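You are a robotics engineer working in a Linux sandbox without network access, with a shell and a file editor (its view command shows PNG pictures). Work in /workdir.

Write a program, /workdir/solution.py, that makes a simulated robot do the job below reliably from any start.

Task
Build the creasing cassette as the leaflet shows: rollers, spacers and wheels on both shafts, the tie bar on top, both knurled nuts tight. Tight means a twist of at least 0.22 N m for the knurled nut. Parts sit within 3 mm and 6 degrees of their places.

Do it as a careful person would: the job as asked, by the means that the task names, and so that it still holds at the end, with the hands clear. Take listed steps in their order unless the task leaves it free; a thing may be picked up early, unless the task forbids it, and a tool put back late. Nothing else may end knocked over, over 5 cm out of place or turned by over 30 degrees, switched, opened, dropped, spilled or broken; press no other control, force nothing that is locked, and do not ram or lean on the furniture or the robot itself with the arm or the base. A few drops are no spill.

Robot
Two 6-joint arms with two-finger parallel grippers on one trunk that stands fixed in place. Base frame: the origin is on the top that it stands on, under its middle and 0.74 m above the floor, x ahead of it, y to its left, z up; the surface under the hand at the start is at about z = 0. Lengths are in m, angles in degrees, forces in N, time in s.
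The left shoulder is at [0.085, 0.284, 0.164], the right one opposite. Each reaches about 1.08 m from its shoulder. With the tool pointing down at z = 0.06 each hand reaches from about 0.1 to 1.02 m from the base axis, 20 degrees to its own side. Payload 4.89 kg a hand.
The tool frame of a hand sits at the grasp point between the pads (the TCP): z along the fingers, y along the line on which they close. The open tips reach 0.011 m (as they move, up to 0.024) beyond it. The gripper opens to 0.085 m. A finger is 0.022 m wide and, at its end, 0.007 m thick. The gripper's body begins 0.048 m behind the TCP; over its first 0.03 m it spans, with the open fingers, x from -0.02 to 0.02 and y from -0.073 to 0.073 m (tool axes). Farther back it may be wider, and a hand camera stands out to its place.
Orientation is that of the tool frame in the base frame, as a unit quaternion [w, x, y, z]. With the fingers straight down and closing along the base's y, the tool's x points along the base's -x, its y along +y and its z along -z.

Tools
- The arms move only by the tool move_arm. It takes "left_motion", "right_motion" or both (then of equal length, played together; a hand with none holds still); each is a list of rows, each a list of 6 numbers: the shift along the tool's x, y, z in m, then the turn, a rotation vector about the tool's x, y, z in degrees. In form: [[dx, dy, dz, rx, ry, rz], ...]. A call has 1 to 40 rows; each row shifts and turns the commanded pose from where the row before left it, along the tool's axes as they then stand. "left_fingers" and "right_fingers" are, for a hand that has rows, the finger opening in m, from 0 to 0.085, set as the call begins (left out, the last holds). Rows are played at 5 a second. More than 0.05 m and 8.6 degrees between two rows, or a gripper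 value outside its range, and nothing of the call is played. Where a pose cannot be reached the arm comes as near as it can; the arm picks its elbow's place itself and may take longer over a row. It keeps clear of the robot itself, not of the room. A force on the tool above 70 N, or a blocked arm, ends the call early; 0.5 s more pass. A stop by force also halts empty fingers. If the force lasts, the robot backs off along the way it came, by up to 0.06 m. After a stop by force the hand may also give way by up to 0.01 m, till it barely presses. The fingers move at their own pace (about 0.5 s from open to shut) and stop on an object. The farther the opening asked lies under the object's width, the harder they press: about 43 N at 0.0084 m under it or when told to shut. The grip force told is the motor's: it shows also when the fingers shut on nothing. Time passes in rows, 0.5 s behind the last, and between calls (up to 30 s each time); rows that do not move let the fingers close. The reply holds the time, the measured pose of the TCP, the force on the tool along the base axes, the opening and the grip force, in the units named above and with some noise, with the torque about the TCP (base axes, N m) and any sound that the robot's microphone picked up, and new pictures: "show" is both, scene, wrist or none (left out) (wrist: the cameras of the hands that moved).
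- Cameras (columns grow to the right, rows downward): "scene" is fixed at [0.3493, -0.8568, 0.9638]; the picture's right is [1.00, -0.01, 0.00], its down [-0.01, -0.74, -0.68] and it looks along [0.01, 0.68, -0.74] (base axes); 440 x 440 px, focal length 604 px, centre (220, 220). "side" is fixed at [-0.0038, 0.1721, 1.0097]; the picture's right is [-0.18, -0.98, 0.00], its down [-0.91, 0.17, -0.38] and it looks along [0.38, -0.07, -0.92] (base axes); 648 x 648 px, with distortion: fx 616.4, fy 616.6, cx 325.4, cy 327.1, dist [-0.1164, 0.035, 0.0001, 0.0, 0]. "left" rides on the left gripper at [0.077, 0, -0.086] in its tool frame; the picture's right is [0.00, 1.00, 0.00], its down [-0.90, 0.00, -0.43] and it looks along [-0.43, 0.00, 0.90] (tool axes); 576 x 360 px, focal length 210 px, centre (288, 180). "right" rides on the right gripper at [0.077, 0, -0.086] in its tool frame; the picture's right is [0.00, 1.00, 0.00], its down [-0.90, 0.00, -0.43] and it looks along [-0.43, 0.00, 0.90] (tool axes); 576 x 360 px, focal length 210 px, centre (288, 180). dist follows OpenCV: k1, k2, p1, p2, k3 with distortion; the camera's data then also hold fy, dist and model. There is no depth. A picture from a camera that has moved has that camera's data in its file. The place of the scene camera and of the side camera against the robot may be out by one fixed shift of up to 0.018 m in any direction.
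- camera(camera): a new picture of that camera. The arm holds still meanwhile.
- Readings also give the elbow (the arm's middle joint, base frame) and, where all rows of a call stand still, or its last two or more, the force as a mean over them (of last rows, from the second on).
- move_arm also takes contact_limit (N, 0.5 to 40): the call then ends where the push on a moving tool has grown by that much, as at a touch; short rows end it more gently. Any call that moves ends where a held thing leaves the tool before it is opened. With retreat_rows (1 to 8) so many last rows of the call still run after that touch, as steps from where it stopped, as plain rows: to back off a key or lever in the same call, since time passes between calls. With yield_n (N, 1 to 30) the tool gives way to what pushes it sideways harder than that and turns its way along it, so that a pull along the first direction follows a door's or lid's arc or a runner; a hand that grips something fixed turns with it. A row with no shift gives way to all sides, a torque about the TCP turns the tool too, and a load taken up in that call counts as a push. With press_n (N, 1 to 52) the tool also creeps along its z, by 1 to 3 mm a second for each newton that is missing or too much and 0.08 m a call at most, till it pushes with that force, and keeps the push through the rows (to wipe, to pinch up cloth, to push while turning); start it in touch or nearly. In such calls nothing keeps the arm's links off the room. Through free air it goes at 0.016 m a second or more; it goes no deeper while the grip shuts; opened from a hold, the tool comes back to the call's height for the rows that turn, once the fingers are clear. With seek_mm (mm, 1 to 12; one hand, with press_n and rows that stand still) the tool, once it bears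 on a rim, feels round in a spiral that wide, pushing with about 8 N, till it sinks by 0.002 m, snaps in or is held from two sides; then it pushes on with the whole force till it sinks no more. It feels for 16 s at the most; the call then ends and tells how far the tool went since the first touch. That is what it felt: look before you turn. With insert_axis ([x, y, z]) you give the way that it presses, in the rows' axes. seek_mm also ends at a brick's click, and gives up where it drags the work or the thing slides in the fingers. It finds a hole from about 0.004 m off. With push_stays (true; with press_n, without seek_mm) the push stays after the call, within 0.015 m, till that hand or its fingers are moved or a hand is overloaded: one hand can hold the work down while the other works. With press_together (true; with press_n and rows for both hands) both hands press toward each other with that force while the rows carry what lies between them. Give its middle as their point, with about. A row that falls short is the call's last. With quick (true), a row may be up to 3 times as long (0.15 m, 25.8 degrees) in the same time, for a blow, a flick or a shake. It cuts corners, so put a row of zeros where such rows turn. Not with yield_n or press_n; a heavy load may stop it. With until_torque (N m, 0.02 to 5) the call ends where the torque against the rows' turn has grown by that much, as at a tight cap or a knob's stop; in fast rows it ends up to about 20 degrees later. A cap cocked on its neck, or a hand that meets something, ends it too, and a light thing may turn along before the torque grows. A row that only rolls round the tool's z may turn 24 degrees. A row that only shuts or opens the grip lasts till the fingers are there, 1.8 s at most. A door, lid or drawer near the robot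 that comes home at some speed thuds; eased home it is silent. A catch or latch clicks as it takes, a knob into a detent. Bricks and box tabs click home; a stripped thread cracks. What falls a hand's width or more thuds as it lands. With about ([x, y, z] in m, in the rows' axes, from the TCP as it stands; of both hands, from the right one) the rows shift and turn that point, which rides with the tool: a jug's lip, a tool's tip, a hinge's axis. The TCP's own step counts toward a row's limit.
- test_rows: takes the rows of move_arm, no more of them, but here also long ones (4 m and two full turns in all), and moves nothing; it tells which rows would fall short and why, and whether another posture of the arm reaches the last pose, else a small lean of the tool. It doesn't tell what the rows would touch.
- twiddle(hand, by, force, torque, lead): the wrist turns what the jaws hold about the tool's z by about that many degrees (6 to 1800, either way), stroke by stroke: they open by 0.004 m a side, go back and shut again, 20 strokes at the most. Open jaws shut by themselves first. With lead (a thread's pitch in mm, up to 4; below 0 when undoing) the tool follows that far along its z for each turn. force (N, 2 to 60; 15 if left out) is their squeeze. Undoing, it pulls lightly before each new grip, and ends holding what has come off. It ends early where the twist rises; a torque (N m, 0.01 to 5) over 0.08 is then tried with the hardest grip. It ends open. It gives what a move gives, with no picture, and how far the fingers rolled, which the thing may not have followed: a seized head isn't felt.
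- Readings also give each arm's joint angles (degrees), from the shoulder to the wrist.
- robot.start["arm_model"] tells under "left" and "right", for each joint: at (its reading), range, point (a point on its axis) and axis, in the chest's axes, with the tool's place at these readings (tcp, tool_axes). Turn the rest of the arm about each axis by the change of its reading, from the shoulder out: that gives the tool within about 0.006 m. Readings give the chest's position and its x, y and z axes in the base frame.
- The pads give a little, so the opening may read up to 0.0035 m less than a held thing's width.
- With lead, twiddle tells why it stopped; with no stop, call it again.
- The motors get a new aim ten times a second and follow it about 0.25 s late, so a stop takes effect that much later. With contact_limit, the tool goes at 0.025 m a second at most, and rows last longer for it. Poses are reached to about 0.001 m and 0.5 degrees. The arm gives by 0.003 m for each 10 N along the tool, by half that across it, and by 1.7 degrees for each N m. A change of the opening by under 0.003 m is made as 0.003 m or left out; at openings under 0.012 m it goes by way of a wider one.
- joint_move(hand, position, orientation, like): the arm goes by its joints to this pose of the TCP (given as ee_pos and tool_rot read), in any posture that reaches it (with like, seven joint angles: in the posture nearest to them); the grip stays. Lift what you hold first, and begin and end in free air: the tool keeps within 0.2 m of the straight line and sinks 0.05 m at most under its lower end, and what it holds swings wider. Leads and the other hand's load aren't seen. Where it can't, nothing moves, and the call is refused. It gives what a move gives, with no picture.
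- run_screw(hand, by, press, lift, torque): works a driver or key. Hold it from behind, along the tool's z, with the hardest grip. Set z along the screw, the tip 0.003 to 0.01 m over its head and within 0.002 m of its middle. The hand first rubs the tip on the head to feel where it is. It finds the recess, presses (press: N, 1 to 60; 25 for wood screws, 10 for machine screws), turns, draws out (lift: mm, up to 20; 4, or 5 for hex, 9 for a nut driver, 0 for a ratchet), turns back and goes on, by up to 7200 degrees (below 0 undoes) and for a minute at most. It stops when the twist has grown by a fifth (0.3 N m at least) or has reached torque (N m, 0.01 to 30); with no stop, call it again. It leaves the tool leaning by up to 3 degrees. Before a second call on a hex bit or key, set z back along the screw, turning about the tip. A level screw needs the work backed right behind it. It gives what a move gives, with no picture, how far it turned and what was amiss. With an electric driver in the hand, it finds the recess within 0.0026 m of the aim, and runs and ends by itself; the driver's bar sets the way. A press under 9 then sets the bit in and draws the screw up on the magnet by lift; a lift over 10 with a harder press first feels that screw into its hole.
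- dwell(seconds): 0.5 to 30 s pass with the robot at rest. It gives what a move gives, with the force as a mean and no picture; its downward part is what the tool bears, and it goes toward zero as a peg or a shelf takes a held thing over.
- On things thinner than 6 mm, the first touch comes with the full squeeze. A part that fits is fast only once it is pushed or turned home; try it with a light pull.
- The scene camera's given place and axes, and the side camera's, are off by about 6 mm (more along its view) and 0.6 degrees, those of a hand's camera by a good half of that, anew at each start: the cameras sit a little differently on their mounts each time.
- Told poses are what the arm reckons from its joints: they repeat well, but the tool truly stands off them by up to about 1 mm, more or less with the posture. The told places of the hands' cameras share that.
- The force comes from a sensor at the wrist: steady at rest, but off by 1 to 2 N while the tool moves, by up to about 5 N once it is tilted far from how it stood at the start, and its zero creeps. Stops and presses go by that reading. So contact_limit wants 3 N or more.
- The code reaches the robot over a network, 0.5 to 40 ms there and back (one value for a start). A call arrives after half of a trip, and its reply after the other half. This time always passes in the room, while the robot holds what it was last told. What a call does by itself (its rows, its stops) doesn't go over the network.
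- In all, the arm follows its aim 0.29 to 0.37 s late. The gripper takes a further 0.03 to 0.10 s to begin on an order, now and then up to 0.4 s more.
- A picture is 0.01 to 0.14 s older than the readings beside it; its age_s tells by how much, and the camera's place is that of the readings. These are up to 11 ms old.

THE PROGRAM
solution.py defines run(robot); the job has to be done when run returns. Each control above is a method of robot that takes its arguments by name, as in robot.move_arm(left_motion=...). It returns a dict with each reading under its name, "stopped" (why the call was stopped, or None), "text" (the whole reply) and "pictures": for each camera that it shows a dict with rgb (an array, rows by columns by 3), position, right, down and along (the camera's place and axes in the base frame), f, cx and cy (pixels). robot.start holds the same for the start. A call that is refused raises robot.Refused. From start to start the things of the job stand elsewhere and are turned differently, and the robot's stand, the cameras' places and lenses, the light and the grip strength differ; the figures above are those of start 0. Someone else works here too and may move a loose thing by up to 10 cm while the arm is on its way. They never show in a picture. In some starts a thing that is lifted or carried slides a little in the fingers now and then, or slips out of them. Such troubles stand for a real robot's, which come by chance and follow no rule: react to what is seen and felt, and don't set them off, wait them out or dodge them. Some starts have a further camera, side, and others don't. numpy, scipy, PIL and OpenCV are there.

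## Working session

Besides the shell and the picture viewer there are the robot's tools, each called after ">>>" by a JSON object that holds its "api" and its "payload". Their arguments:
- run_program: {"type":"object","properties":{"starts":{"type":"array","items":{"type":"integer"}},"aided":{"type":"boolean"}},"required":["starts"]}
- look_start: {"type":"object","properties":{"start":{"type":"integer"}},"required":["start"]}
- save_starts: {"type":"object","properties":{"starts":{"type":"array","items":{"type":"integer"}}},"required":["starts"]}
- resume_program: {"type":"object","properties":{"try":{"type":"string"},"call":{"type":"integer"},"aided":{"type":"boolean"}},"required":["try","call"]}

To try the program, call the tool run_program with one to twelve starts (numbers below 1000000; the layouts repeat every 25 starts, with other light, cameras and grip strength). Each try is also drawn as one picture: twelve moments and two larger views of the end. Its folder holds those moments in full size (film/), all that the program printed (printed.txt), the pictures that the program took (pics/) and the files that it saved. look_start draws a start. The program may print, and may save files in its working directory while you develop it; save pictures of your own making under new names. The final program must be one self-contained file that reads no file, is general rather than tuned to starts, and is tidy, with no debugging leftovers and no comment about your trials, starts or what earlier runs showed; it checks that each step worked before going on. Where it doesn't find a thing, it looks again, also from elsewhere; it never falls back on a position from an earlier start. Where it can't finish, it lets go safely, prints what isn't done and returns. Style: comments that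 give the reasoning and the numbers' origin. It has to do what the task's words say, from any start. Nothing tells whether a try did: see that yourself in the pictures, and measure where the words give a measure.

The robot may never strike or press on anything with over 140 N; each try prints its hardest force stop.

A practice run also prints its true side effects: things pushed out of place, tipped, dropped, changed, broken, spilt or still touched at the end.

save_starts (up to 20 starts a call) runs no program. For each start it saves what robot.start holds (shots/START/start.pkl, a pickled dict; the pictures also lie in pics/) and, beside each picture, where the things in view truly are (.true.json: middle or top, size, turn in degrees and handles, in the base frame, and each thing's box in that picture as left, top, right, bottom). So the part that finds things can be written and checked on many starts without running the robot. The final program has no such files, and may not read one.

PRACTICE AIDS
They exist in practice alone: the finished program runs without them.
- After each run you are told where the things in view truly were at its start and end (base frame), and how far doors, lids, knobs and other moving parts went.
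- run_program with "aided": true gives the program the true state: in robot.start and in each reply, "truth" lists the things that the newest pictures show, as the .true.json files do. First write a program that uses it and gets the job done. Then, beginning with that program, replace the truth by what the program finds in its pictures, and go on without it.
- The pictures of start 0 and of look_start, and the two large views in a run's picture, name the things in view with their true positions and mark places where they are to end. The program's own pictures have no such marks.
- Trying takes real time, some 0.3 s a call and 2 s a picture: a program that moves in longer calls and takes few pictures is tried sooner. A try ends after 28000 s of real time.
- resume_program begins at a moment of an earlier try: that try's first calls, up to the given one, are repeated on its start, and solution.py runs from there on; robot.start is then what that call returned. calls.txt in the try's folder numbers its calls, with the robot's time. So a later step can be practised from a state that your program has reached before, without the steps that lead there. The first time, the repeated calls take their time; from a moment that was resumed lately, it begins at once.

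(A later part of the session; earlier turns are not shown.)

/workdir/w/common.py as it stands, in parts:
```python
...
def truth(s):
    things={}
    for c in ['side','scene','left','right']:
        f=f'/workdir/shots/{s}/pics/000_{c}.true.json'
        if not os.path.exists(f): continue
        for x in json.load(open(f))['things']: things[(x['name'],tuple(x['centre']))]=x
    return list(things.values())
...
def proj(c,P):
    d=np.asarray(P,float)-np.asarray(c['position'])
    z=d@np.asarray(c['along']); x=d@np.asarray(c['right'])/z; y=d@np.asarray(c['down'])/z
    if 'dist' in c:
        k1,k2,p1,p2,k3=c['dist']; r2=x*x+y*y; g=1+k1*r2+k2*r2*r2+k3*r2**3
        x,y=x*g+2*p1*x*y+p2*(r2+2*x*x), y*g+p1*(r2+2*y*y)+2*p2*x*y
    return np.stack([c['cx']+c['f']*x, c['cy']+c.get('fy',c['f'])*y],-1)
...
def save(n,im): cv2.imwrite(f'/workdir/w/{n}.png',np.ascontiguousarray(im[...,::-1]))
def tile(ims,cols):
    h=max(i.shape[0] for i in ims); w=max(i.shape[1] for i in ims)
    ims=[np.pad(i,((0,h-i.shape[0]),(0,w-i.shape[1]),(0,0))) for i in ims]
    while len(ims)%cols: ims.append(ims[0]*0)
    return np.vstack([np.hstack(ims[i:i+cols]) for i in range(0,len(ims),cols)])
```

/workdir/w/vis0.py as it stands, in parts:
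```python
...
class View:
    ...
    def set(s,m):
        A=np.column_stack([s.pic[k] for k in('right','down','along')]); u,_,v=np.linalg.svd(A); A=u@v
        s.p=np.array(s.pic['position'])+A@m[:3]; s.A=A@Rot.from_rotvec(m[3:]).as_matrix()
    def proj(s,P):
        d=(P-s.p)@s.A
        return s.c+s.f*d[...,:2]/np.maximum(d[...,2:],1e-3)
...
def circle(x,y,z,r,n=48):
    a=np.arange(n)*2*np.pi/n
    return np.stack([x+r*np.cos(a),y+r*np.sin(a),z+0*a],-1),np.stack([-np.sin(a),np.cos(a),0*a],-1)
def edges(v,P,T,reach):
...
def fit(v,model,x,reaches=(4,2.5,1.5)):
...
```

View /workdir/w/v.png

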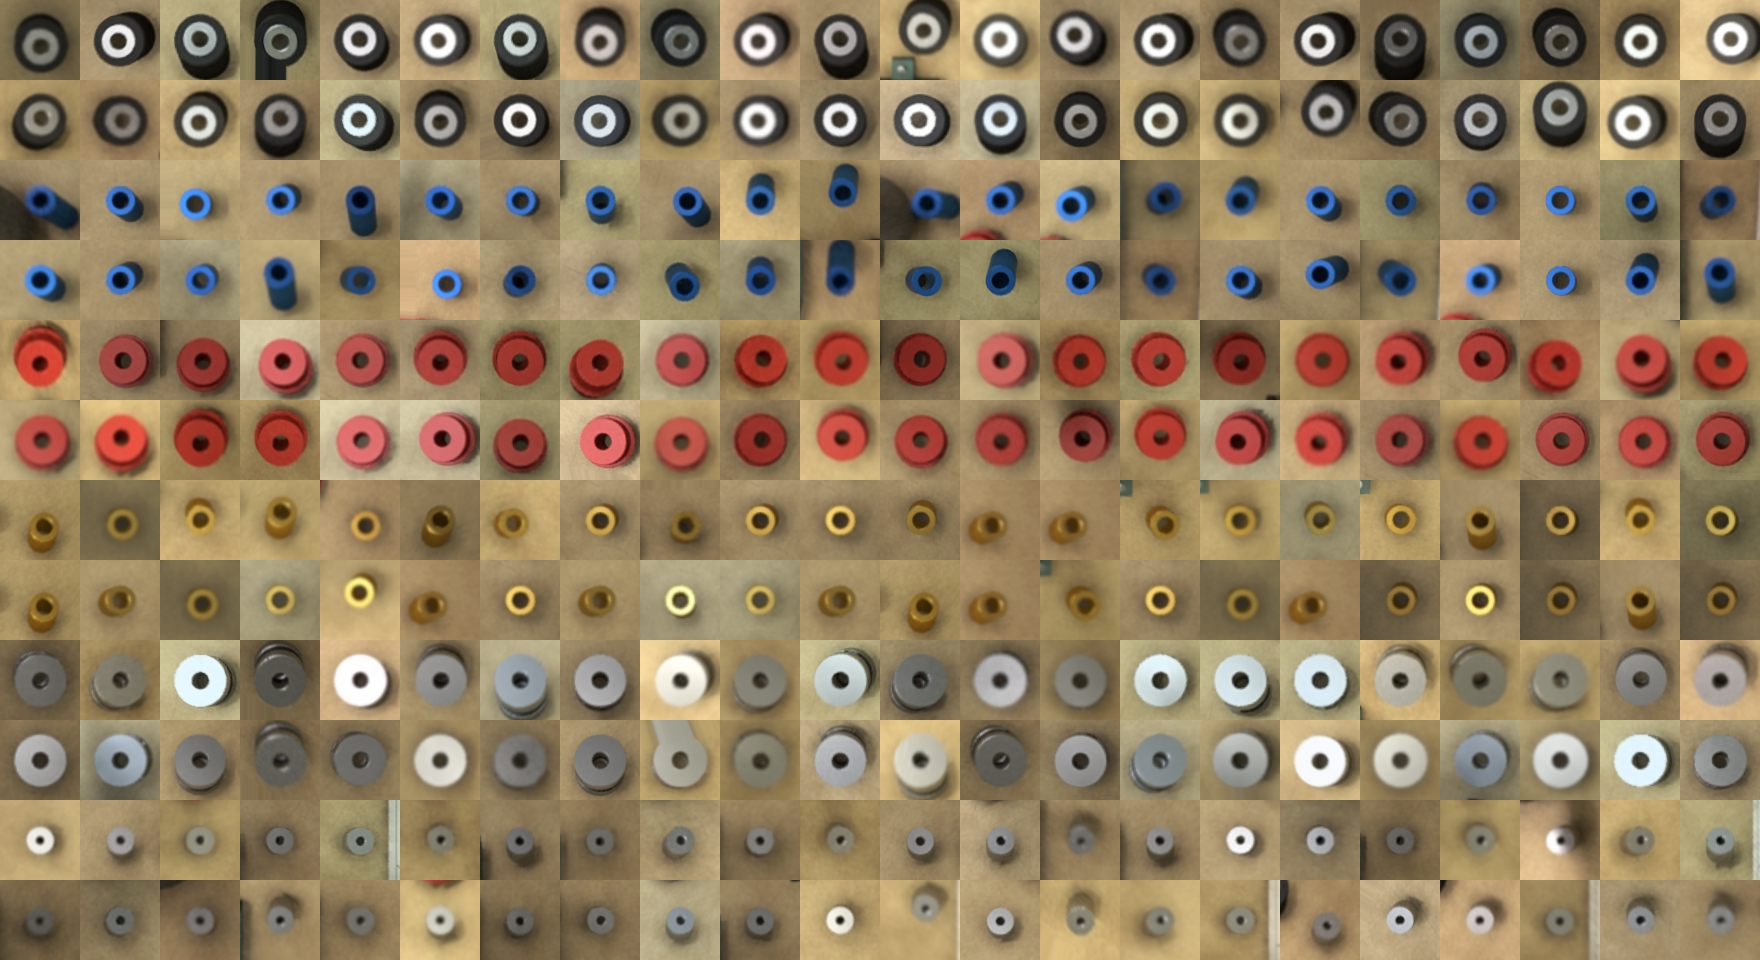

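```bash
cd /workdir/w; cat > t2.py <<'E'
from common import *
from vis0 import *
from scipy.optimize import least_squares
np.set_printoptions(precision=2,suppress=True,linewidth=200)
K={'rubber pull roller':(.018,[.0155,.0083]),'long spacer':(.026,[.015,.0083]),'ribbed creasing wheel':(.016,[.025,.0083]),'short spacer':(.014,[.015,.0083]),'grooved creasing wheel':(.016,[.0265,.0083]),'knurled nut':(.015,[.0142,.0045])}
def model(k,p,rad=None):
    H,rs=K[k]; c=[circle(p[0],p[1],H,r,int(r*2500)+8) for r in rs]
    if rad is not None: c=[circle(p[0],p[1],H,q,int(r*2500)+8) for r,q in zip(rs,rad)]
    return np.vstack([a for a,b in c]),np.vstack([b for a,b in c])
RES={k:[] for k in K}; RAD={k:[] for k in K}; M={}
for run in sorted(glob.glob('../runs/013_*')):
    s=int(run.split('start')[1]); L=pickle.load(open(run+'/log.pkl','rb'))
    T=[t for t in truth(s) if t['name'] in K]
    for h in ('right','left'):
        V=[View(l[2]) for l in L if l[1]==h]; m=np.zeros(6); X=np.array([t['centre'][:2] for t in T])
        for rnd in range(3):
            obs=[]
            for i,v in enumerate(V):
                v.set(m)
                for j,t in enumerate(T):
                    k=t['name']; H=K[k][0]; u=v.proj(np.array([*X[j],H]))
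                    if not(25<u[0]<551 and 20<u[1]<200): continue
                    p,sc=fit(v,lambda p:model(k,p),X[j],(4,2.5,1.5) if rnd==0 else (2,1.5))
                    if sc>0.55: obs.append((i,j,v.proj(np.array([*p,H]))))
                    if sc>0.55 and rnd==2 and np.linalg.norm(v.p-[*p,0])<0.36:
                        RAD[k].append(fit(v,lambda p:model(k,p,p[2:]),[*p,*K[k][1]],(1.5,1.5))[0][2:])
            def res(x):
                for v in V: v.set(x[:6])
                Y=x[6:].reshape(-1,2)
                return np.concatenate([(V[i].proj(np.array([*Y[j],K[T[j]['name']][0]]))-u)/0.4 for i,j,u in obs]+[x[:3]/.0035,x[3:6]/.006,(x[6:]-X.ravel())/1])
            o=least_squares(res,np.r_[m,X.ravel()],loss='soft_l1',x_scale=0.001); m=o.x[:6]; X=o.x[6:].reshape(-1,2)
        r=res(o.x)[:2*len(obs)].reshape(-1,2)*0.4
        for (i,j,u),e in zip(obs,r): RES[T[j]['name']].append(np.linalg.norm(e))
        seen=[j for j in range(len(T)) if sum(o_[1]==j for o_ in obs)>=2]
        e=1000*(X-[t['centre'][:2] for t in T])[seen]
        C=np.linalg.pinv(o.jac.T@o.jac)
        print(s,h,len(obs),'t',m[:3]*1000,'r',np.degrees(m[3:]),'sd',np.sqrt(np.diag(C))[:3]*1000,'rms px %.2f'%np.sqrt((r**2).mean()),'err mean',e.mean(0),'sd',e.std(0))
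        M[s,h]=m
for k in K: print(k,np.percentile(RES[k],[50,90]),np.median(RAD[k],0)*1000,np.std(RAD[k],0)*1000)
pickle.dump(M,open('mounts.pkl','wb'))
E
python3 t2.py
```

```text
10 right 22 t [ 0.52  1.41 -4.34] r [ 0.06 -0.06  0.11] sd [0.46 1.03 0.3 ] rms px 0.12 err mean [-0.35  0.24] sd [0.35 0.23]
10 left 25 t [-0.27 -1.68 -3.85] r [0.15 0.04 0.18] sd [0.61 0.98 0.51] rms px 0.10 err mean [-0.22  0.11] sd [0.19 0.24]
11 right 16 t [ 2.68  2.15 -5.23] r [-0.06  0.06  0.23] sd [1.14 1.24 0.59] rms px 0.14 err mean [ 0.82 -0.37] sd [0.26 0.56]
11 left 22 t [-1.51  1.67  1.19] r [ 0.04 -0.3   0.  ] sd [0.81 1.   0.4 ] rms px 0.16 err mean [ 0.06 -0.12] sd [0.44 0.41]
17 right 16 t [ 2.34 -3.02 -2.89] r [-0.18  0.14  0.3 ] sd [0.88 1.39 0.47] rms px 0.21 err mean [-0.44  0.29] sd [0.44 0.58]
17 left 22 t [-1.15  0.92 -2.82] r [0.07 0.09 0.08] sd [0.56 1.03 0.44] rms px 0.12 err mean [-0.33 -0.87] sd [0.16 0.43]
23 right 20 t [-3.09 -0.83 -3.7 ] r [ 0.1   0.   -0.24] sd [0.61 1.05 0.33] rms px 0.10 err mean [-0.17  0.09] sd [0.27 0.32]
23 left 21 t [-0.11 -1.53  5.81] r [ 0.01  0.08 -0.07] sd [0.56 1.03 0.52] rms px 0.20 err mean [0.13 0.06] sd [0.54 0.26]
3 right 18 t [-0.93 -1.67 -5.77] r [ 0.17 -0.26 -0.06] sd [0.51 0.86 0.53] rms px 0.15 err mean [-0.44  0.39] sd [0.22 0.33]
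3 left 17 t [-2.68 -2.97 10.99] r [0.05 0.13 0.08] sd [0.74 1.05 0.8 ] rms px 0.18 err mean [-1.13  0.56] sd [0.35 0.38]
8 right 15 t [-2.93  2.81 -0.67] r [ 0.16  0.29 -0.01] sd [1.02 1.11 0.53] rms px 0.07 err mean [0.22 0.37] sd [0.36 0.35]
8 left 14 t [-1.94 -2.03 -2.39] r [0.01 0.15 0.51] sd [0.98 1.59 0.79] rms px 0.18 err mean [-0.7  0.6] sd [0.44 0.42]
rubber pull roller [0. 0.] [16.72  8.53] [0.02 0.06]
long spacer [0.12 0.26] [14.67  8.34] [0.17 0.31]
ribbed creasing wheel [0.22 0.63] [24.48  8.3 ] [0.51 0.28]
short spacer [0.13 0.25] [14.72  8.29] [0.29 0.3 ]
grooved creasing wheel [0.15 0.26] [26.16  8.23] [0.2  0.25]
knurled nut [0.14 0.32] [13.62  4.1 ] [0.18 0.34]
```

```bash
cd /workdir
mkdir -p w/src; cat > w/src/a_head.py <<'E'
"""Build the creasing cassette.

Each hand surveys the bench with its own camera and calibrates that camera from
the same pictures. The parts are then taken one by one in the leaflet's order,
looked at again just before the grip and in the fingers, and felt onto their
shaft. The tie bar follows, and both nuts are run down and tightened.

Lengths are in m, angles in degrees, forces in N. A tool orientation is given as
yaw (0: the jaws close along the base's y, the camera is on the robot's side)
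and tilt (the hand leans away from its camera, about the closing axis).
"""
from dataclasses import dataclass

import cv2
import numpy as np
from scipy import ndimage
from scipy.optimize import least_squares
from scipy.spatial.transform import Rotation

# ---------------------------------------------------------------- the kit


@dataclass(frozen=True)
class Kind:
    """A sort of part. Its own frame lies in the middle of its underside."""
    name: str
    colour: str
    width: float        # what the jaws close on
    height: float
    circles: tuple      # (x, radius) of the round edges on its top face
    box: tuple = ()     # length and width of an oblong top face
    foot: float = 0.003  # how far the fingertips stay above its underside


# Sizes as measured with the hand cameras and the jaws. Edges are rounded, so
# the circles that a camera sees are a little smaller than the widths.
BORE = (0, 0.0083)
SPACING = 0.056  # between the two shafts
ROLLER = Kind("rubber pull roller", "grey", 0.053, 0.018, ((0, 0.0167), BORE))
RIBBED = Kind("ribbed creasing wheel", "red", 0.056, 0.016, ((0, 0.0245), BORE))
GROOVED = Kind("grooved creasing wheel", "grey", 0.053, 0.016, ((0, 0.0262), BORE))
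LONG = Kind("long spacer", "blue", 0.030, 0.026, ((0, 0.0147), BORE), foot=0.008)
SHORT = Kind("short spacer", "yellow", 0.030, 0.014, ((0, 0.0147), BORE))
NUT = Kind("knurled nut", "grey", 0.0285, 0.015, ((0, 0.0137), (0, 0.0042)), foot=0.0035)
BAR = Kind("tie bar", "yellow", 0.030, 0.010,
           ((-SPACING / 2, 0.0047), (SPACING / 2, 0.0047)), (0.0995, 0.0295), foot=0.002)
PLATE = Kind("base plate", "green", 0.080, 0.015,
             ((-SPACING / 2, 0.015), (SPACING / 2, 0.015)), (0.150, 0.080))
ROUND_KINDS = (ROLLER, RIBBED, GROOVED, LONG, SHORT, NUT)

# Steps 2 to 7 of the leaflet, as (left shaft, right shaft) seen from the
# labelled front of the plate, which faces the robot as the leaflet does.
LAYERS = ((ROLLER, ROLLER), (LONG, LONG), (RIBBED, GROOVED),
          (SHORT, SHORT), (GROOVED, RIBBED), (ROLLER, ROLLER))
SIDES = ("left", "right")

# Heights over the bench, found by touch: the collars that carry the stacks,
# the shafts' shoulders that carry the tie bar, and the tips of the M8 studs.
COLLAR_Z, SHOULDER_Z, TIP_Z = 0.016, 0.1245, 0.1495
PITCH_MM = 1.5
# The task asks for 0.22 N m. The wrist reads a twist to about 0.03 N m and the
# pads begin to slip on the knurl at 0.5 N m, so aim between the two.
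NUT_TORQUE = 0.35

E
cat > w/src/b_vision.py <<'E'
# ---------------------------------------------------------------- seeing

# The part of the base frame that is mapped, in cells of CELL.
BENCH_X, BENCH_Y, CELL = (-0.10, 0.76), (-0.54, 0.72), 0.002
GRID = np.stack(np.meshgrid(np.arange(*BENCH_X, CELL), np.arange(*BENCH_Y, CELL), [0.0],
                            indexing="ij"), -1)[:, :, 0]

# Hues as (log red/green, log blue/yellow) relative to the bench top in the same
# picture, which takes out the light, the shadows and the camera's colour cast.
# Black, steel and white all count as grey.
HUES = {"bench": (0, 0), "grey": (-0.13, 0.33), "blue": (-0.65, 1.0), "red": (0.7, -0.2),
        "yellow": (0.04, -0.36), "green": (-0.38, 0.33)}
FOUND = 0.55  # share of a part's outline that has to lie on edges of the picture
UP = np.array([0.0, 0.0, 1.0])


def turn_z(degrees):
    return Rotation.from_euler("z", degrees, degrees=True).as_matrix()


def circle(x, radius, z):
    """Points and tangents of a level circle, about 2 mm apart."""
    a = np.linspace(0, 2 * np.pi, int(radius * 2500) + 10, endpoint=False)
    return (np.column_stack([x + radius * np.cos(a), radius * np.sin(a), z + 0 * a]),
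            np.column_stack([-np.sin(a), np.cos(a), 0 * a]))


def outline(kind):
    """Points and tangents of the edges on a part's top face, in its own frame."""
    pieces = [circle(x, radius, kind.height) for x, radius in kind.circles]
    if kind.box:
        corners = np.array([(1, 1), (-1, 1), (-1, -1), (1, -1), (1, 1)]) * kind.box / 2
        for a, b in zip(corners, corners[1:]):
            length = np.linalg.norm(b - a)
            s = np.linspace(0.08, 0.92, int(length / 0.004))[:, None]
            pieces.append((np.hstack([a + s * (b - a), kind.height + 0 * s]),
                           np.tile([*(b - a) / length, 0], (len(s), 1))))
    return tuple(np.vstack(column) for column in zip(*pieces))


@dataclass
class Place:
    """Where a part is: the origin and the axes of its frame."""
    origin: np.ndarray
    axes: np.ndarray

    def moved(self, step):
        """Shifted and turned (rotation vector, radians) in its own axes."""
        return Place(self.origin + self.axes @ step[:3],
                     self.axes @ Rotation.from_rotvec(step[3:]).as_matrix())

    def carry(self, points):
        return self.origin + np.asarray(points) @ self.axes.T

    @property
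    def yaw(self):
        return np.degrees(np.arctan2(self.axes[1, 0], self.axes[0, 0]))


def lying_at(xy, yaw=0.0, z=0.0):
    return Place(np.array([xy[0], xy[1], z]), turn_z(yaw))


class View:
    """One picture of a hand camera, with its geometry and its colours sorted."""

    def __init__(self, picture, mount):
        self.picture = picture
        # The slight blur takes the grain out and keeps the edges.
        self.image = cv2.GaussianBlur(picture["rgb"].astype(np.float32), (0, 0), 0.7)
        self.centre = np.array([picture["cx"], picture["cy"]]) - 0.5
        self.mount(mount)
        logs = np.log(self.image + 6)
        hue = np.dstack([logs[..., 0] - logs[..., 1], logs[..., 2] - logs[..., :2].mean(2)])
        # In front of the leaflet most of what is in sight is bare bench. The
        # near-black fingers are left out by their brightness.
        uv = self.project(GRID[50:300:3, 60:-60:3].reshape(-1, 3))
        uv = uv[self.inside(uv)]
        light = self.sample(uv).mean(1)
        uv = uv[light > 0.5 * np.percentile(light, 75)]
        self.hue = hue - np.median(self.sample(uv, hue), axis=0)
        self.labels = np.argmin([np.square(self.hue - h).sum(2) for h in HUES.values()], axis=0)
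        dark = self.image.mean(2) < 0.3 * np.median(self.sample(uv).mean(1))
        self.labels[dark & (self.labels == 0)] = list(HUES).index("grey")

    def mount(self, error):
        """Place the camera: where it is told to be, moved by its mount's error."""
        axes = np.column_stack([self.picture[key] for key in ("right", "down", "along")])
        self.camera = Place(np.array(self.picture["position"]), axes).moved(error)

    def project(self, points):
        local = (points - self.camera.origin) @ self.camera.axes
        return self.centre + self.picture["f"] * local[..., :2] / np.maximum(local[..., 2:], 1e-3)

    def on_level(self, pixel, z):
        ray = self.camera.axes @ [*(pixel - self.centre) / self.picture["f"], 1]
        return self.camera.origin + ray * (z - self.camera.origin[2]) / ray[2]

    def inside(self, uv):
        return np.all((uv > 1) & (uv < np.array(self.image.shape[1::-1]) - 2), axis=-1)

    def sample(self, uv, image=None):
        """Values of the picture (or of a map of its size) at pixels, 0 outside."""
        image = self.image if image is None else image
        maps = uv.astype(np.float32).reshape(-1, uv.shape[-2], 2)
        values = cv2.remap(image, maps[..., 0], maps[..., 1], cv2.INTER_LINEAR)
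        return values.reshape(uv.shape[:-1] + image.shape[2:])

    def from_above(self, colour, z):
        """Where this colour lies, as a map of the bench on the level z."""
        mask = (self.labels == list(HUES).index(colour)).astype(np.float32)
        return self.sample(self.project(GRID + z * UP), mask)

    def normals(self, points, tangents):
        uv = self.project(points)
        along = self.project(points + 1e-4 * tangents) - uv
        along /= np.linalg.norm(along, axis=-1, keepdims=True) + 1e-12
        return uv, along[..., ::-1] * (1, -1)

    def edges_near(self, points, tangents, reach):
        """For each point of an outline the edge across it within reach pixels:
        its pixel, its normal, and a weight that is 1 for a clear edge."""
        uv, normal = self.normals(points, tangents)
        steps = np.arange(-reach - 1, reach + 1.01, 0.5)
        profile = self.sample(uv[:, None] + steps[:, None] * normal[:, None])
        slope = np.linalg.norm(profile[:, 2:] - profile[:, :-2], axis=2)
        before, at, after = slope[:, :-2], slope[:, 1:-1], slope[:, 2:]
        steps = steps[2:-2]
        peaks = at * (at >= before) * (at >= after) * np.exp(-0.5 * (steps / reach) ** 2)
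        best = np.arange(len(uv)), peaks.argmax(1)
        bend = np.minimum(before[best] - 2 * at[best] + after[best], -1e-6)
        offset = steps[best[1]] + 0.25 * np.clip((before[best] - after[best]) / bend, -1, 1)
        # Grain alone gives slopes of up to about 2 grey levels a pixel.
        weight = np.clip((peaks[best] - 1.5) / 5, 0, 1) * self.inside(uv)
        return uv + offset[:, None] * normal, normal, weight

    def best_shift(self, kind, place, shifts):
        """The place, shifted by that one of the shifts (in its own axes) which
        lays the part's outline on the most contrast."""
        points, tangents = outline(kind)
        points = place.carry(points)
        _, normal = self.normals(points, tangents @ place.axes.T)
        uv = self.project(points + (shifts @ place.axes.T)[:, None])
        contrast = np.linalg.norm(self.sample(uv + 0.7 * normal) - self.sample(uv - 0.7 * normal),
                                  axis=2) * self.inside(uv)
        best = np.argmax(np.mean(contrast / (contrast + 20), axis=1))
        return place.moved(np.r_[shifts[best], 0, 0, 0])

    def fit(self, kind, place, free):
        """Lay the part's outline on the picture's edges by changing the free ones
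        of its six coordinates. Gives the place and the share of it that fits."""
        points, tangents = outline(kind)
        basis = np.eye(6)[list(free)]
        for reach in (2.5, 2.0, 1.5):
            pixels, normal, weight = self.edges_near(place.carry(points),
                                                     tangents @ place.axes.T, reach)

            def misses(trial):
                return np.sum((self.project(trial.carry(points)) - pixels) * normal, axis=1)

            for _ in range(3):
                miss = misses(place)
                slopes = np.column_stack([(misses(place.moved(1e-5 * e)) - miss) / 1e-5
                                          for e in basis])
                weighted = slopes.T * weight / (1 + (4 * miss / reach) ** 2)
                step = np.linalg.solve(weighted @ slopes + np.eye(len(basis)), -weighted @ miss)
                place = place.moved(step @ basis)
        return place, float(np.mean(weight * (np.abs(misses(place)) < 0.7)))

    def locate(self, kind, place, span):
        """Find a part up to span away from where it is expected, in its own plane."""
        pixel = np.linalg.norm(place.origin - self.camera.origin) / self.picture["f"]
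        line = np.linspace(-span, span, 2 * int(span / pixel) + 3)
        shifts = np.stack(np.meshgrid(line, line, [0.0]), -1).reshape(-1, 3)
        free = (0, 1, 5) if kind.box else (0, 1)
        return self.fit(kind, self.best_shift(kind, place, shifts), free)

    def has_colours(self, kind, place):
        """Whether the top face of a round part at this place is coloured as it should be."""
        def ring(radius, image=None):
            uv = self.project(place.carry(circle(0, radius, kind.height)[0]))
            return np.median(self.sample(uv, image), axis=0)

        hue = ring((kind.circles[0][1] + kind.circles[1][1]) / 2, self.hue)
        # Glare bleaches brass toward the hue of the bench, which is thus no rival.
        nearest = min(list(HUES)[1:], key=lambda name: np.linalg.norm(hue - HUES[name]))
        if kind in (ROLLER, GROOVED):  # both are grey, but a roller's tyre is black
            tyre = ring(0.0215).mean() < 0.72 * ring(0.0125).mean()
            return nearest == "grey" and tyre == (kind is ROLLER)
        return nearest == kind.colour

    def round_guesses(self, kind):
        """Spots where a disc of the part's size and colour stands out."""
        radius = kind.width / 2
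        half = int((radius + 0.012) / CELL)
        r = np.hypot(*np.mgrid[-half:half + 1, -half:half + 1]) * CELL
        face = (r > kind.circles[1][1] + 0.001) & (r < radius - 0.001)
        around = (r > radius + 0.004) & (r < radius + 0.012)
        match = cv2.filter2D(self.from_above(kind.colour, kind.height), -1,
                             face / face.sum() - around / around.sum())
        peaks = (match > 0.3) & (match == cv2.dilate(match, np.ones((15, 15), np.uint8)))
        spots, count = ndimage.label(peaks)
        return [lying_at(GRID[spots == n][0]) for n in range(1, count + 1)]

    def oblong_guesses(self, kind):
        """Patches of the part's colour with about its length and width."""
        mask = (self.from_above(kind.colour, kind.height) > 0.5).astype(np.uint8)
        if kind is PLATE:  # close the gaps where the shafts cross it
            mask = cv2.morphologyEx(mask, cv2.MORPH_CLOSE, np.ones((15, 15), np.uint8))
            mask = cv2.morphologyEx(mask, cv2.MORPH_OPEN, np.ones((17, 17), np.uint8))
        guesses = []
        for contour in cv2.findContours(mask, cv2.RETR_EXTERNAL, cv2.CHAIN_APPROX_NONE)[0]:
            (column, row), size, angle = cv2.minAreaRect(contour)
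            if np.all(np.abs(np.sort(size)[::-1] * CELL - kind.box) < 0.025):
                yaw = 90 - angle if size[0] > size[1] else -angle
                guesses.append(lying_at(GRID[0, 0, :2] + CELL * np.array([row, column]), yaw))
        return guesses

    def detect(self):
        """All parts that lie flat on the bench, as (kind, place, share that fits)."""
        found = []
        for kind in (*ROUND_KINDS, BAR, PLATE):
            for guess in self.oblong_guesses(kind) if kind.box else self.round_guesses(kind):
                place, share = self.locate(kind, guess, 0.010)
                if share > FOUND and (kind.box or self.has_colours(kind, place)):
                    found.append((kind, place, share))
        kept = []
        for item in sorted(found, key=lambda item: -item[2]):
            if all(np.linalg.norm(item[1].origin - other[1].origin) > 0.02 for other in kept):
                kept.append(item)
        return kept


E
cat > w/t3.py <<'E'
import sys,time
from common import *
exec(open('src/a_head.py').read()+open('src/b_vision.py').read())
M=pickle.load(open('mounts.pkl','rb'))
st={}; fp=[]; fn=[]
for run in sorted(glob.glob('../runs/013_*')):
    s=int(run.split('start')[1]); L=pickle.load(open(run+'/log.pkl','rb')); T=truth(s); cnt={}
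    if s==10: T.append(dict(name='rubber pull roller',centre=[.19,.529,.009],size=[.053,.053,.018]))
    t0=time.time(); pl=[]
    for i,(tag,h,pic,_) in enumerate(L):
        v=View(pic,M[s,h] if len(sys.argv)>1 else np.zeros(6)); D=v.detect(); hit=set()
        for k,p,sc in D:
            if k is PLATE: pl.append([*p.origin[:2]*1000,p.yaw%180,sc]); continue
            m=[j for j,t in enumerate(T) if t['name']==k.name and np.linalg.norm(p.origin[:2]-t['centre'][:2])<0.015]
            if m: st.setdefault(k.name,[]).append([sc,1000*np.linalg.norm(p.origin[:2]-T[m[0]]['centre'][:2])]); cnt[m[0]]=cnt.get(m[0],0)+1; hit.add(m[0])
            else:
                u=v.project(p.origin).astype(int); im=cv2.resize(cv2.getRectSubPix(pic['rgb'],(60,60),(float(u[0]),float(u[1]))),(120,120)); cv2.putText(im,f'{k.name[:5]} {sc:.2f}',(2,12),0,.45,(0,255,255)); fp.append(im)
        for j,t in enumerate(T):
            u=v.project(np.array(t['centre']))
            if j not in hit and t['size'][2]<0.03 and 25<u[0]<550 and 22<u[1]<200:
                im=cv2.resize(cv2.getRectSubPix(pic['rgb'],(60,60),(float(u[0]),float(u[1]))),(120,120)); cv2.putText(im,f'{s}/{i}',(2,12),0,.45,(255,0,255)); fn.append(im)
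    print(s,'%.2fs/pic'%((time.time()-t0)/len(L)),[cnt.get(j,0) for j,t in enumerate(T) if t['size'][2]<0.03],'plate',len(pl),np.mean(pl,0).round(2),np.std(pl,0).round(2))
for k,a in st.items(): print(k,len(a),np.percentile(np.array(a)[:,0],[0,10,50]).round(2),np.percentile(np.array(a)[:,1],[50,90,100]).round(1))
print(len(fp),len(fn))
save('v',tile((fp+fn)[:96],16))
E
cd w; python3 t3.py cal
```

```text
10 0.55s/pic [9, 9, 4, 8, 9, 4, 11, 11, 11, 4, 12, 9, 12, 12, 1] plate 10 [374.44  90.12  89.88   0.66] [0.31 0.36 0.08 0.07]
11 0.56s/pic [14, 8, 9, 4, 10, 7, 11, 11, 3, 4, 7, 7, 6, 4, 12] plate 11 [375.1   89.74  89.75   0.68] [0.61 0.36 0.17 0.07]
17 0.57s/pic [11, 8, 6, 10, 8, 9, 8, 10, 6, 8, 8, 10, 9, 8, 13] plate 10 [374.36  89.62  89.87   0.66] [0.37 0.71 0.09 0.05]
23 0.55s/pic [7, 2, 11, 8, 6, 8, 3, 7, 15, 10, 6, 11, 11, 13, 8] plate 7 [374.79  89.67  89.92   0.64] [0.34 0.51 0.21 0.05]
3 0.52s/pic [6, 11, 4, 7, 4, 3, 9, 12, 7, 2, 2, 5, 8, 11, 3] plate 7 [374.25  90.05  89.82   0.63] [0.42 0.49 0.12 0.05]
8 0.54s/pic [4, 4, 6, 2, 5, 13, 11, 5, 13, 8, 7, 9, 6, 3, 11] plate 9 [374.3   90.61  89.9    0.66] [0.73 0.55 0.16 0.04]
rubber pull roller 191 [0.57 0.75 0.99] [ 0.8  1.5 12.6]
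short spacer 75 [0.57 0.67 0.92] [ 0.7  1.4 13.9]
knurled nut 110 [0.58 0.76 0.95] [0.8 1.7 2.6]
grooved creasing wheel 97 [0.55 0.63 0.97] [0.7 1.8 3.9]
ribbed creasing wheel 82 [0.55 0.56 0.65] [1.  1.7 2.6]
long spacer 98 [0.57 0.72 0.95] [0.7 1.7 4.8]
tie bar 49 [0.61 0.78 0.9 ] [0.9 1.9 4.3]
349 28
```

View /workdir/w/v.png

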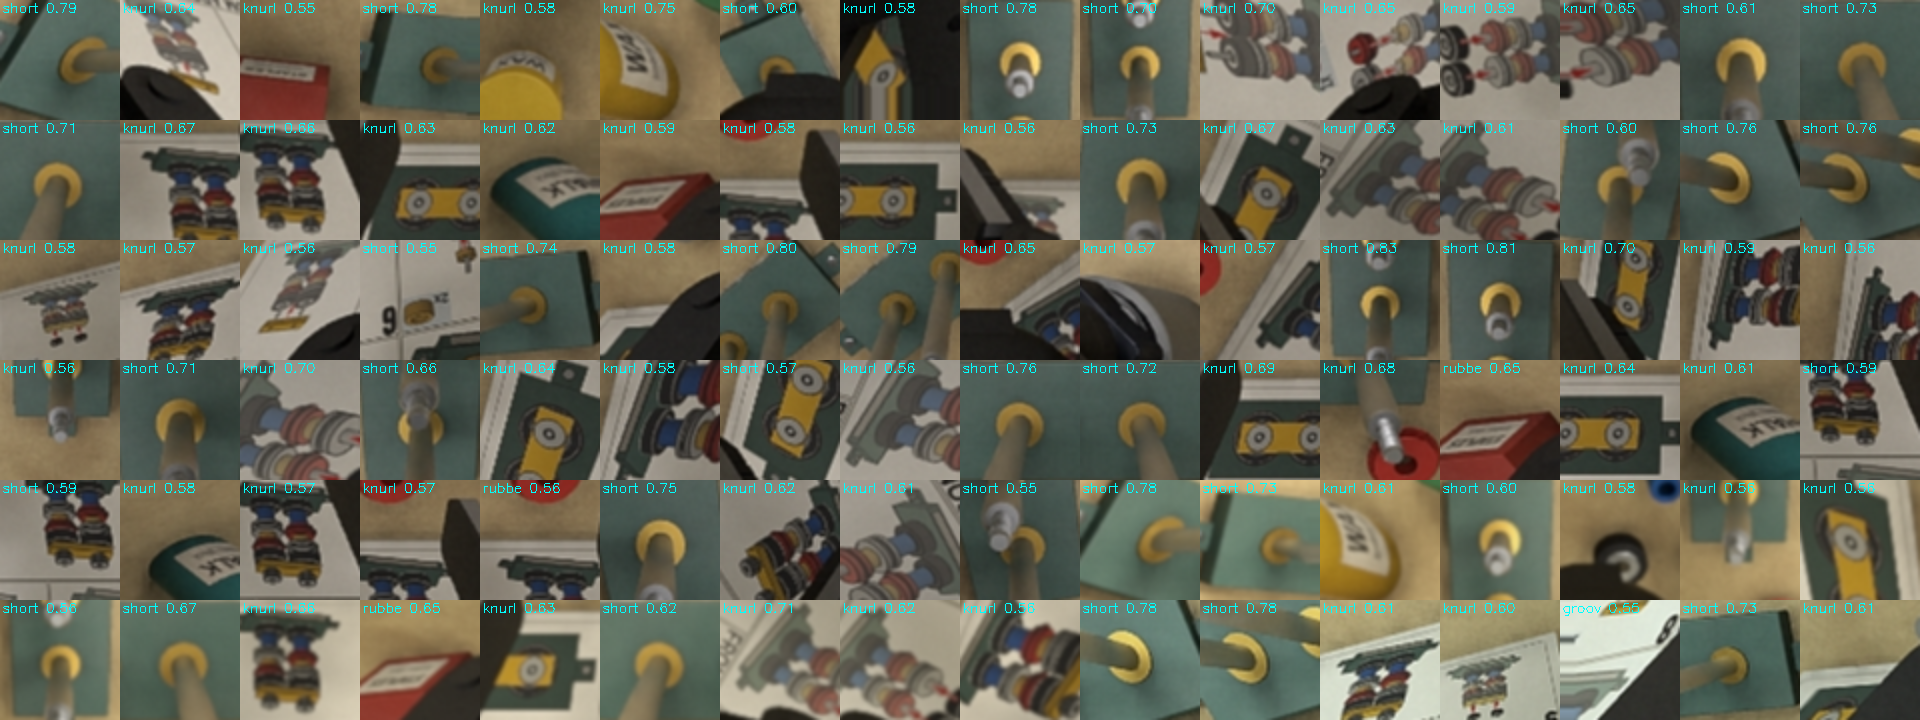

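```bash
cd /workdir; ls; ls w w/src; cat w/src/a_head.py
```

```text
pics
runs
shots
solution.py
start0
w
w:
common.py
dist.png
dist.py
e1.py
e2.py
e3.py
e4.py
e5.py
e6.py
e7.py
leaf.py
leaf0.png
leaf1.png
leaf12.png
leaf2.png
lib0.py
mounts.pkl
show.py
side_0.png
side_12.png
side_18.png
side_24.png
side_6.png
src
t1.py
t2.py
t3.py
v.png
v2.png
vis0.py

w/src:
a_head.py
b_vision.py
"""Build the creasing cassette.

Each hand surveys the bench with its own camera and calibrates that camera from
the same pictures. The parts are then taken one by one in the leaflet's order,
looked at again just before the grip and in the fingers, and felt onto their
shaft. The tie bar follows, and both nuts are run down and tightened.

Lengths are in m, angles in degrees, forces in N. A tool orientation is given as
yaw (0: the jaws close along the base's y, the camera is on the robot's side)
and tilt (the hand leans away from its camera, about the closing axis).
"""
from dataclasses import dataclass

import cv2
import numpy as np
from scipy import ndimage
from scipy.optimize import least_squares
from scipy.spatial.transform import Rotation

# ---------------------------------------------------------------- the kit


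@dataclass(frozen=True)
class Kind:
    """A sort of part. Its own frame lies in the middle of its underside."""
    name: str
    colour: str
    width: float        # what the jaws close on
    height: float
    circles: tuple      # (x, radius) of the round edges on its top face
    box: tuple = ()     # length and width of an oblong top face
    foot: float = 0.003  # how far the fingertips stay above its underside


# Sizes as measured with the hand cameras and the jaws. Edges are rounded, so
# the circles that a camera sees are a little smaller than the widths.
BORE = (0, 0.0083)
SPACING = 0.056  # between the two shafts
ROLLER = Kind("rubber pull roller", "grey", 0.053, 0.018, ((0, 0.0167), BORE))
RIBBED = Kind("ribbed creasing wheel", "red", 0.056, 0.016, ((0, 0.0245), BORE))
GROOVED = Kind("grooved creasing wheel", "grey", 0.053, 0.016, ((0, 0.0262), BORE))
LONG = Kind("long spacer", "blue", 0.030, 0.026, ((0, 0.0147), BORE), foot=0.008)
SHORT = Kind("short spacer", "yellow", 0.030, 0.014, ((0, 0.0147), BORE))
NUT = Kind("knurled nut", "grey", 0.0285, 0.015, ((0, 0.0137), (0, 0.0042)), foot=0.0035)
BAR = Kind("tie bar", "yellow", 0.030, 0.010,
           ((-SPACING / 2, 0.0047), (SPACING / 2, 0.0047)), (0.0995, 0.0295), foot=0.002)
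PLATE = Kind("base plate", "green", 0.080, 0.015,
             ((-SPACING / 2, 0.015), (SPACING / 2, 0.015)), (0.150, 0.080))
ROUND_KINDS = (ROLLER, RIBBED, GROOVED, LONG, SHORT, NUT)

# Steps 2 to 7 of the leaflet, as (left shaft, right shaft) seen from the
# labelled front of the plate, which faces the robot as the leaflet does.
LAYERS = ((ROLLER, ROLLER), (LONG, LONG), (RIBBED, GROOVED),
          (SHORT, SHORT), (GROOVED, RIBBED), (ROLLER, ROLLER))
SIDES = ("left", "right")

# Heights over the bench, found by touch: the collars that carry the stacks,
# the shafts' shoulders that carry the tie bar, and the tips of the M8 studs.
COLLAR_Z, SHOULDER_Z, TIP_Z = 0.016, 0.1245, 0.1495
PITCH_MM = 1.5
# The task asks for 0.22 N m. The wrist reads a twist to about 0.03 N m and the
# pads begin to slip on the knurl at 0.5 N m, so aim between the two.
NUT_TORQUE = 0.35
```

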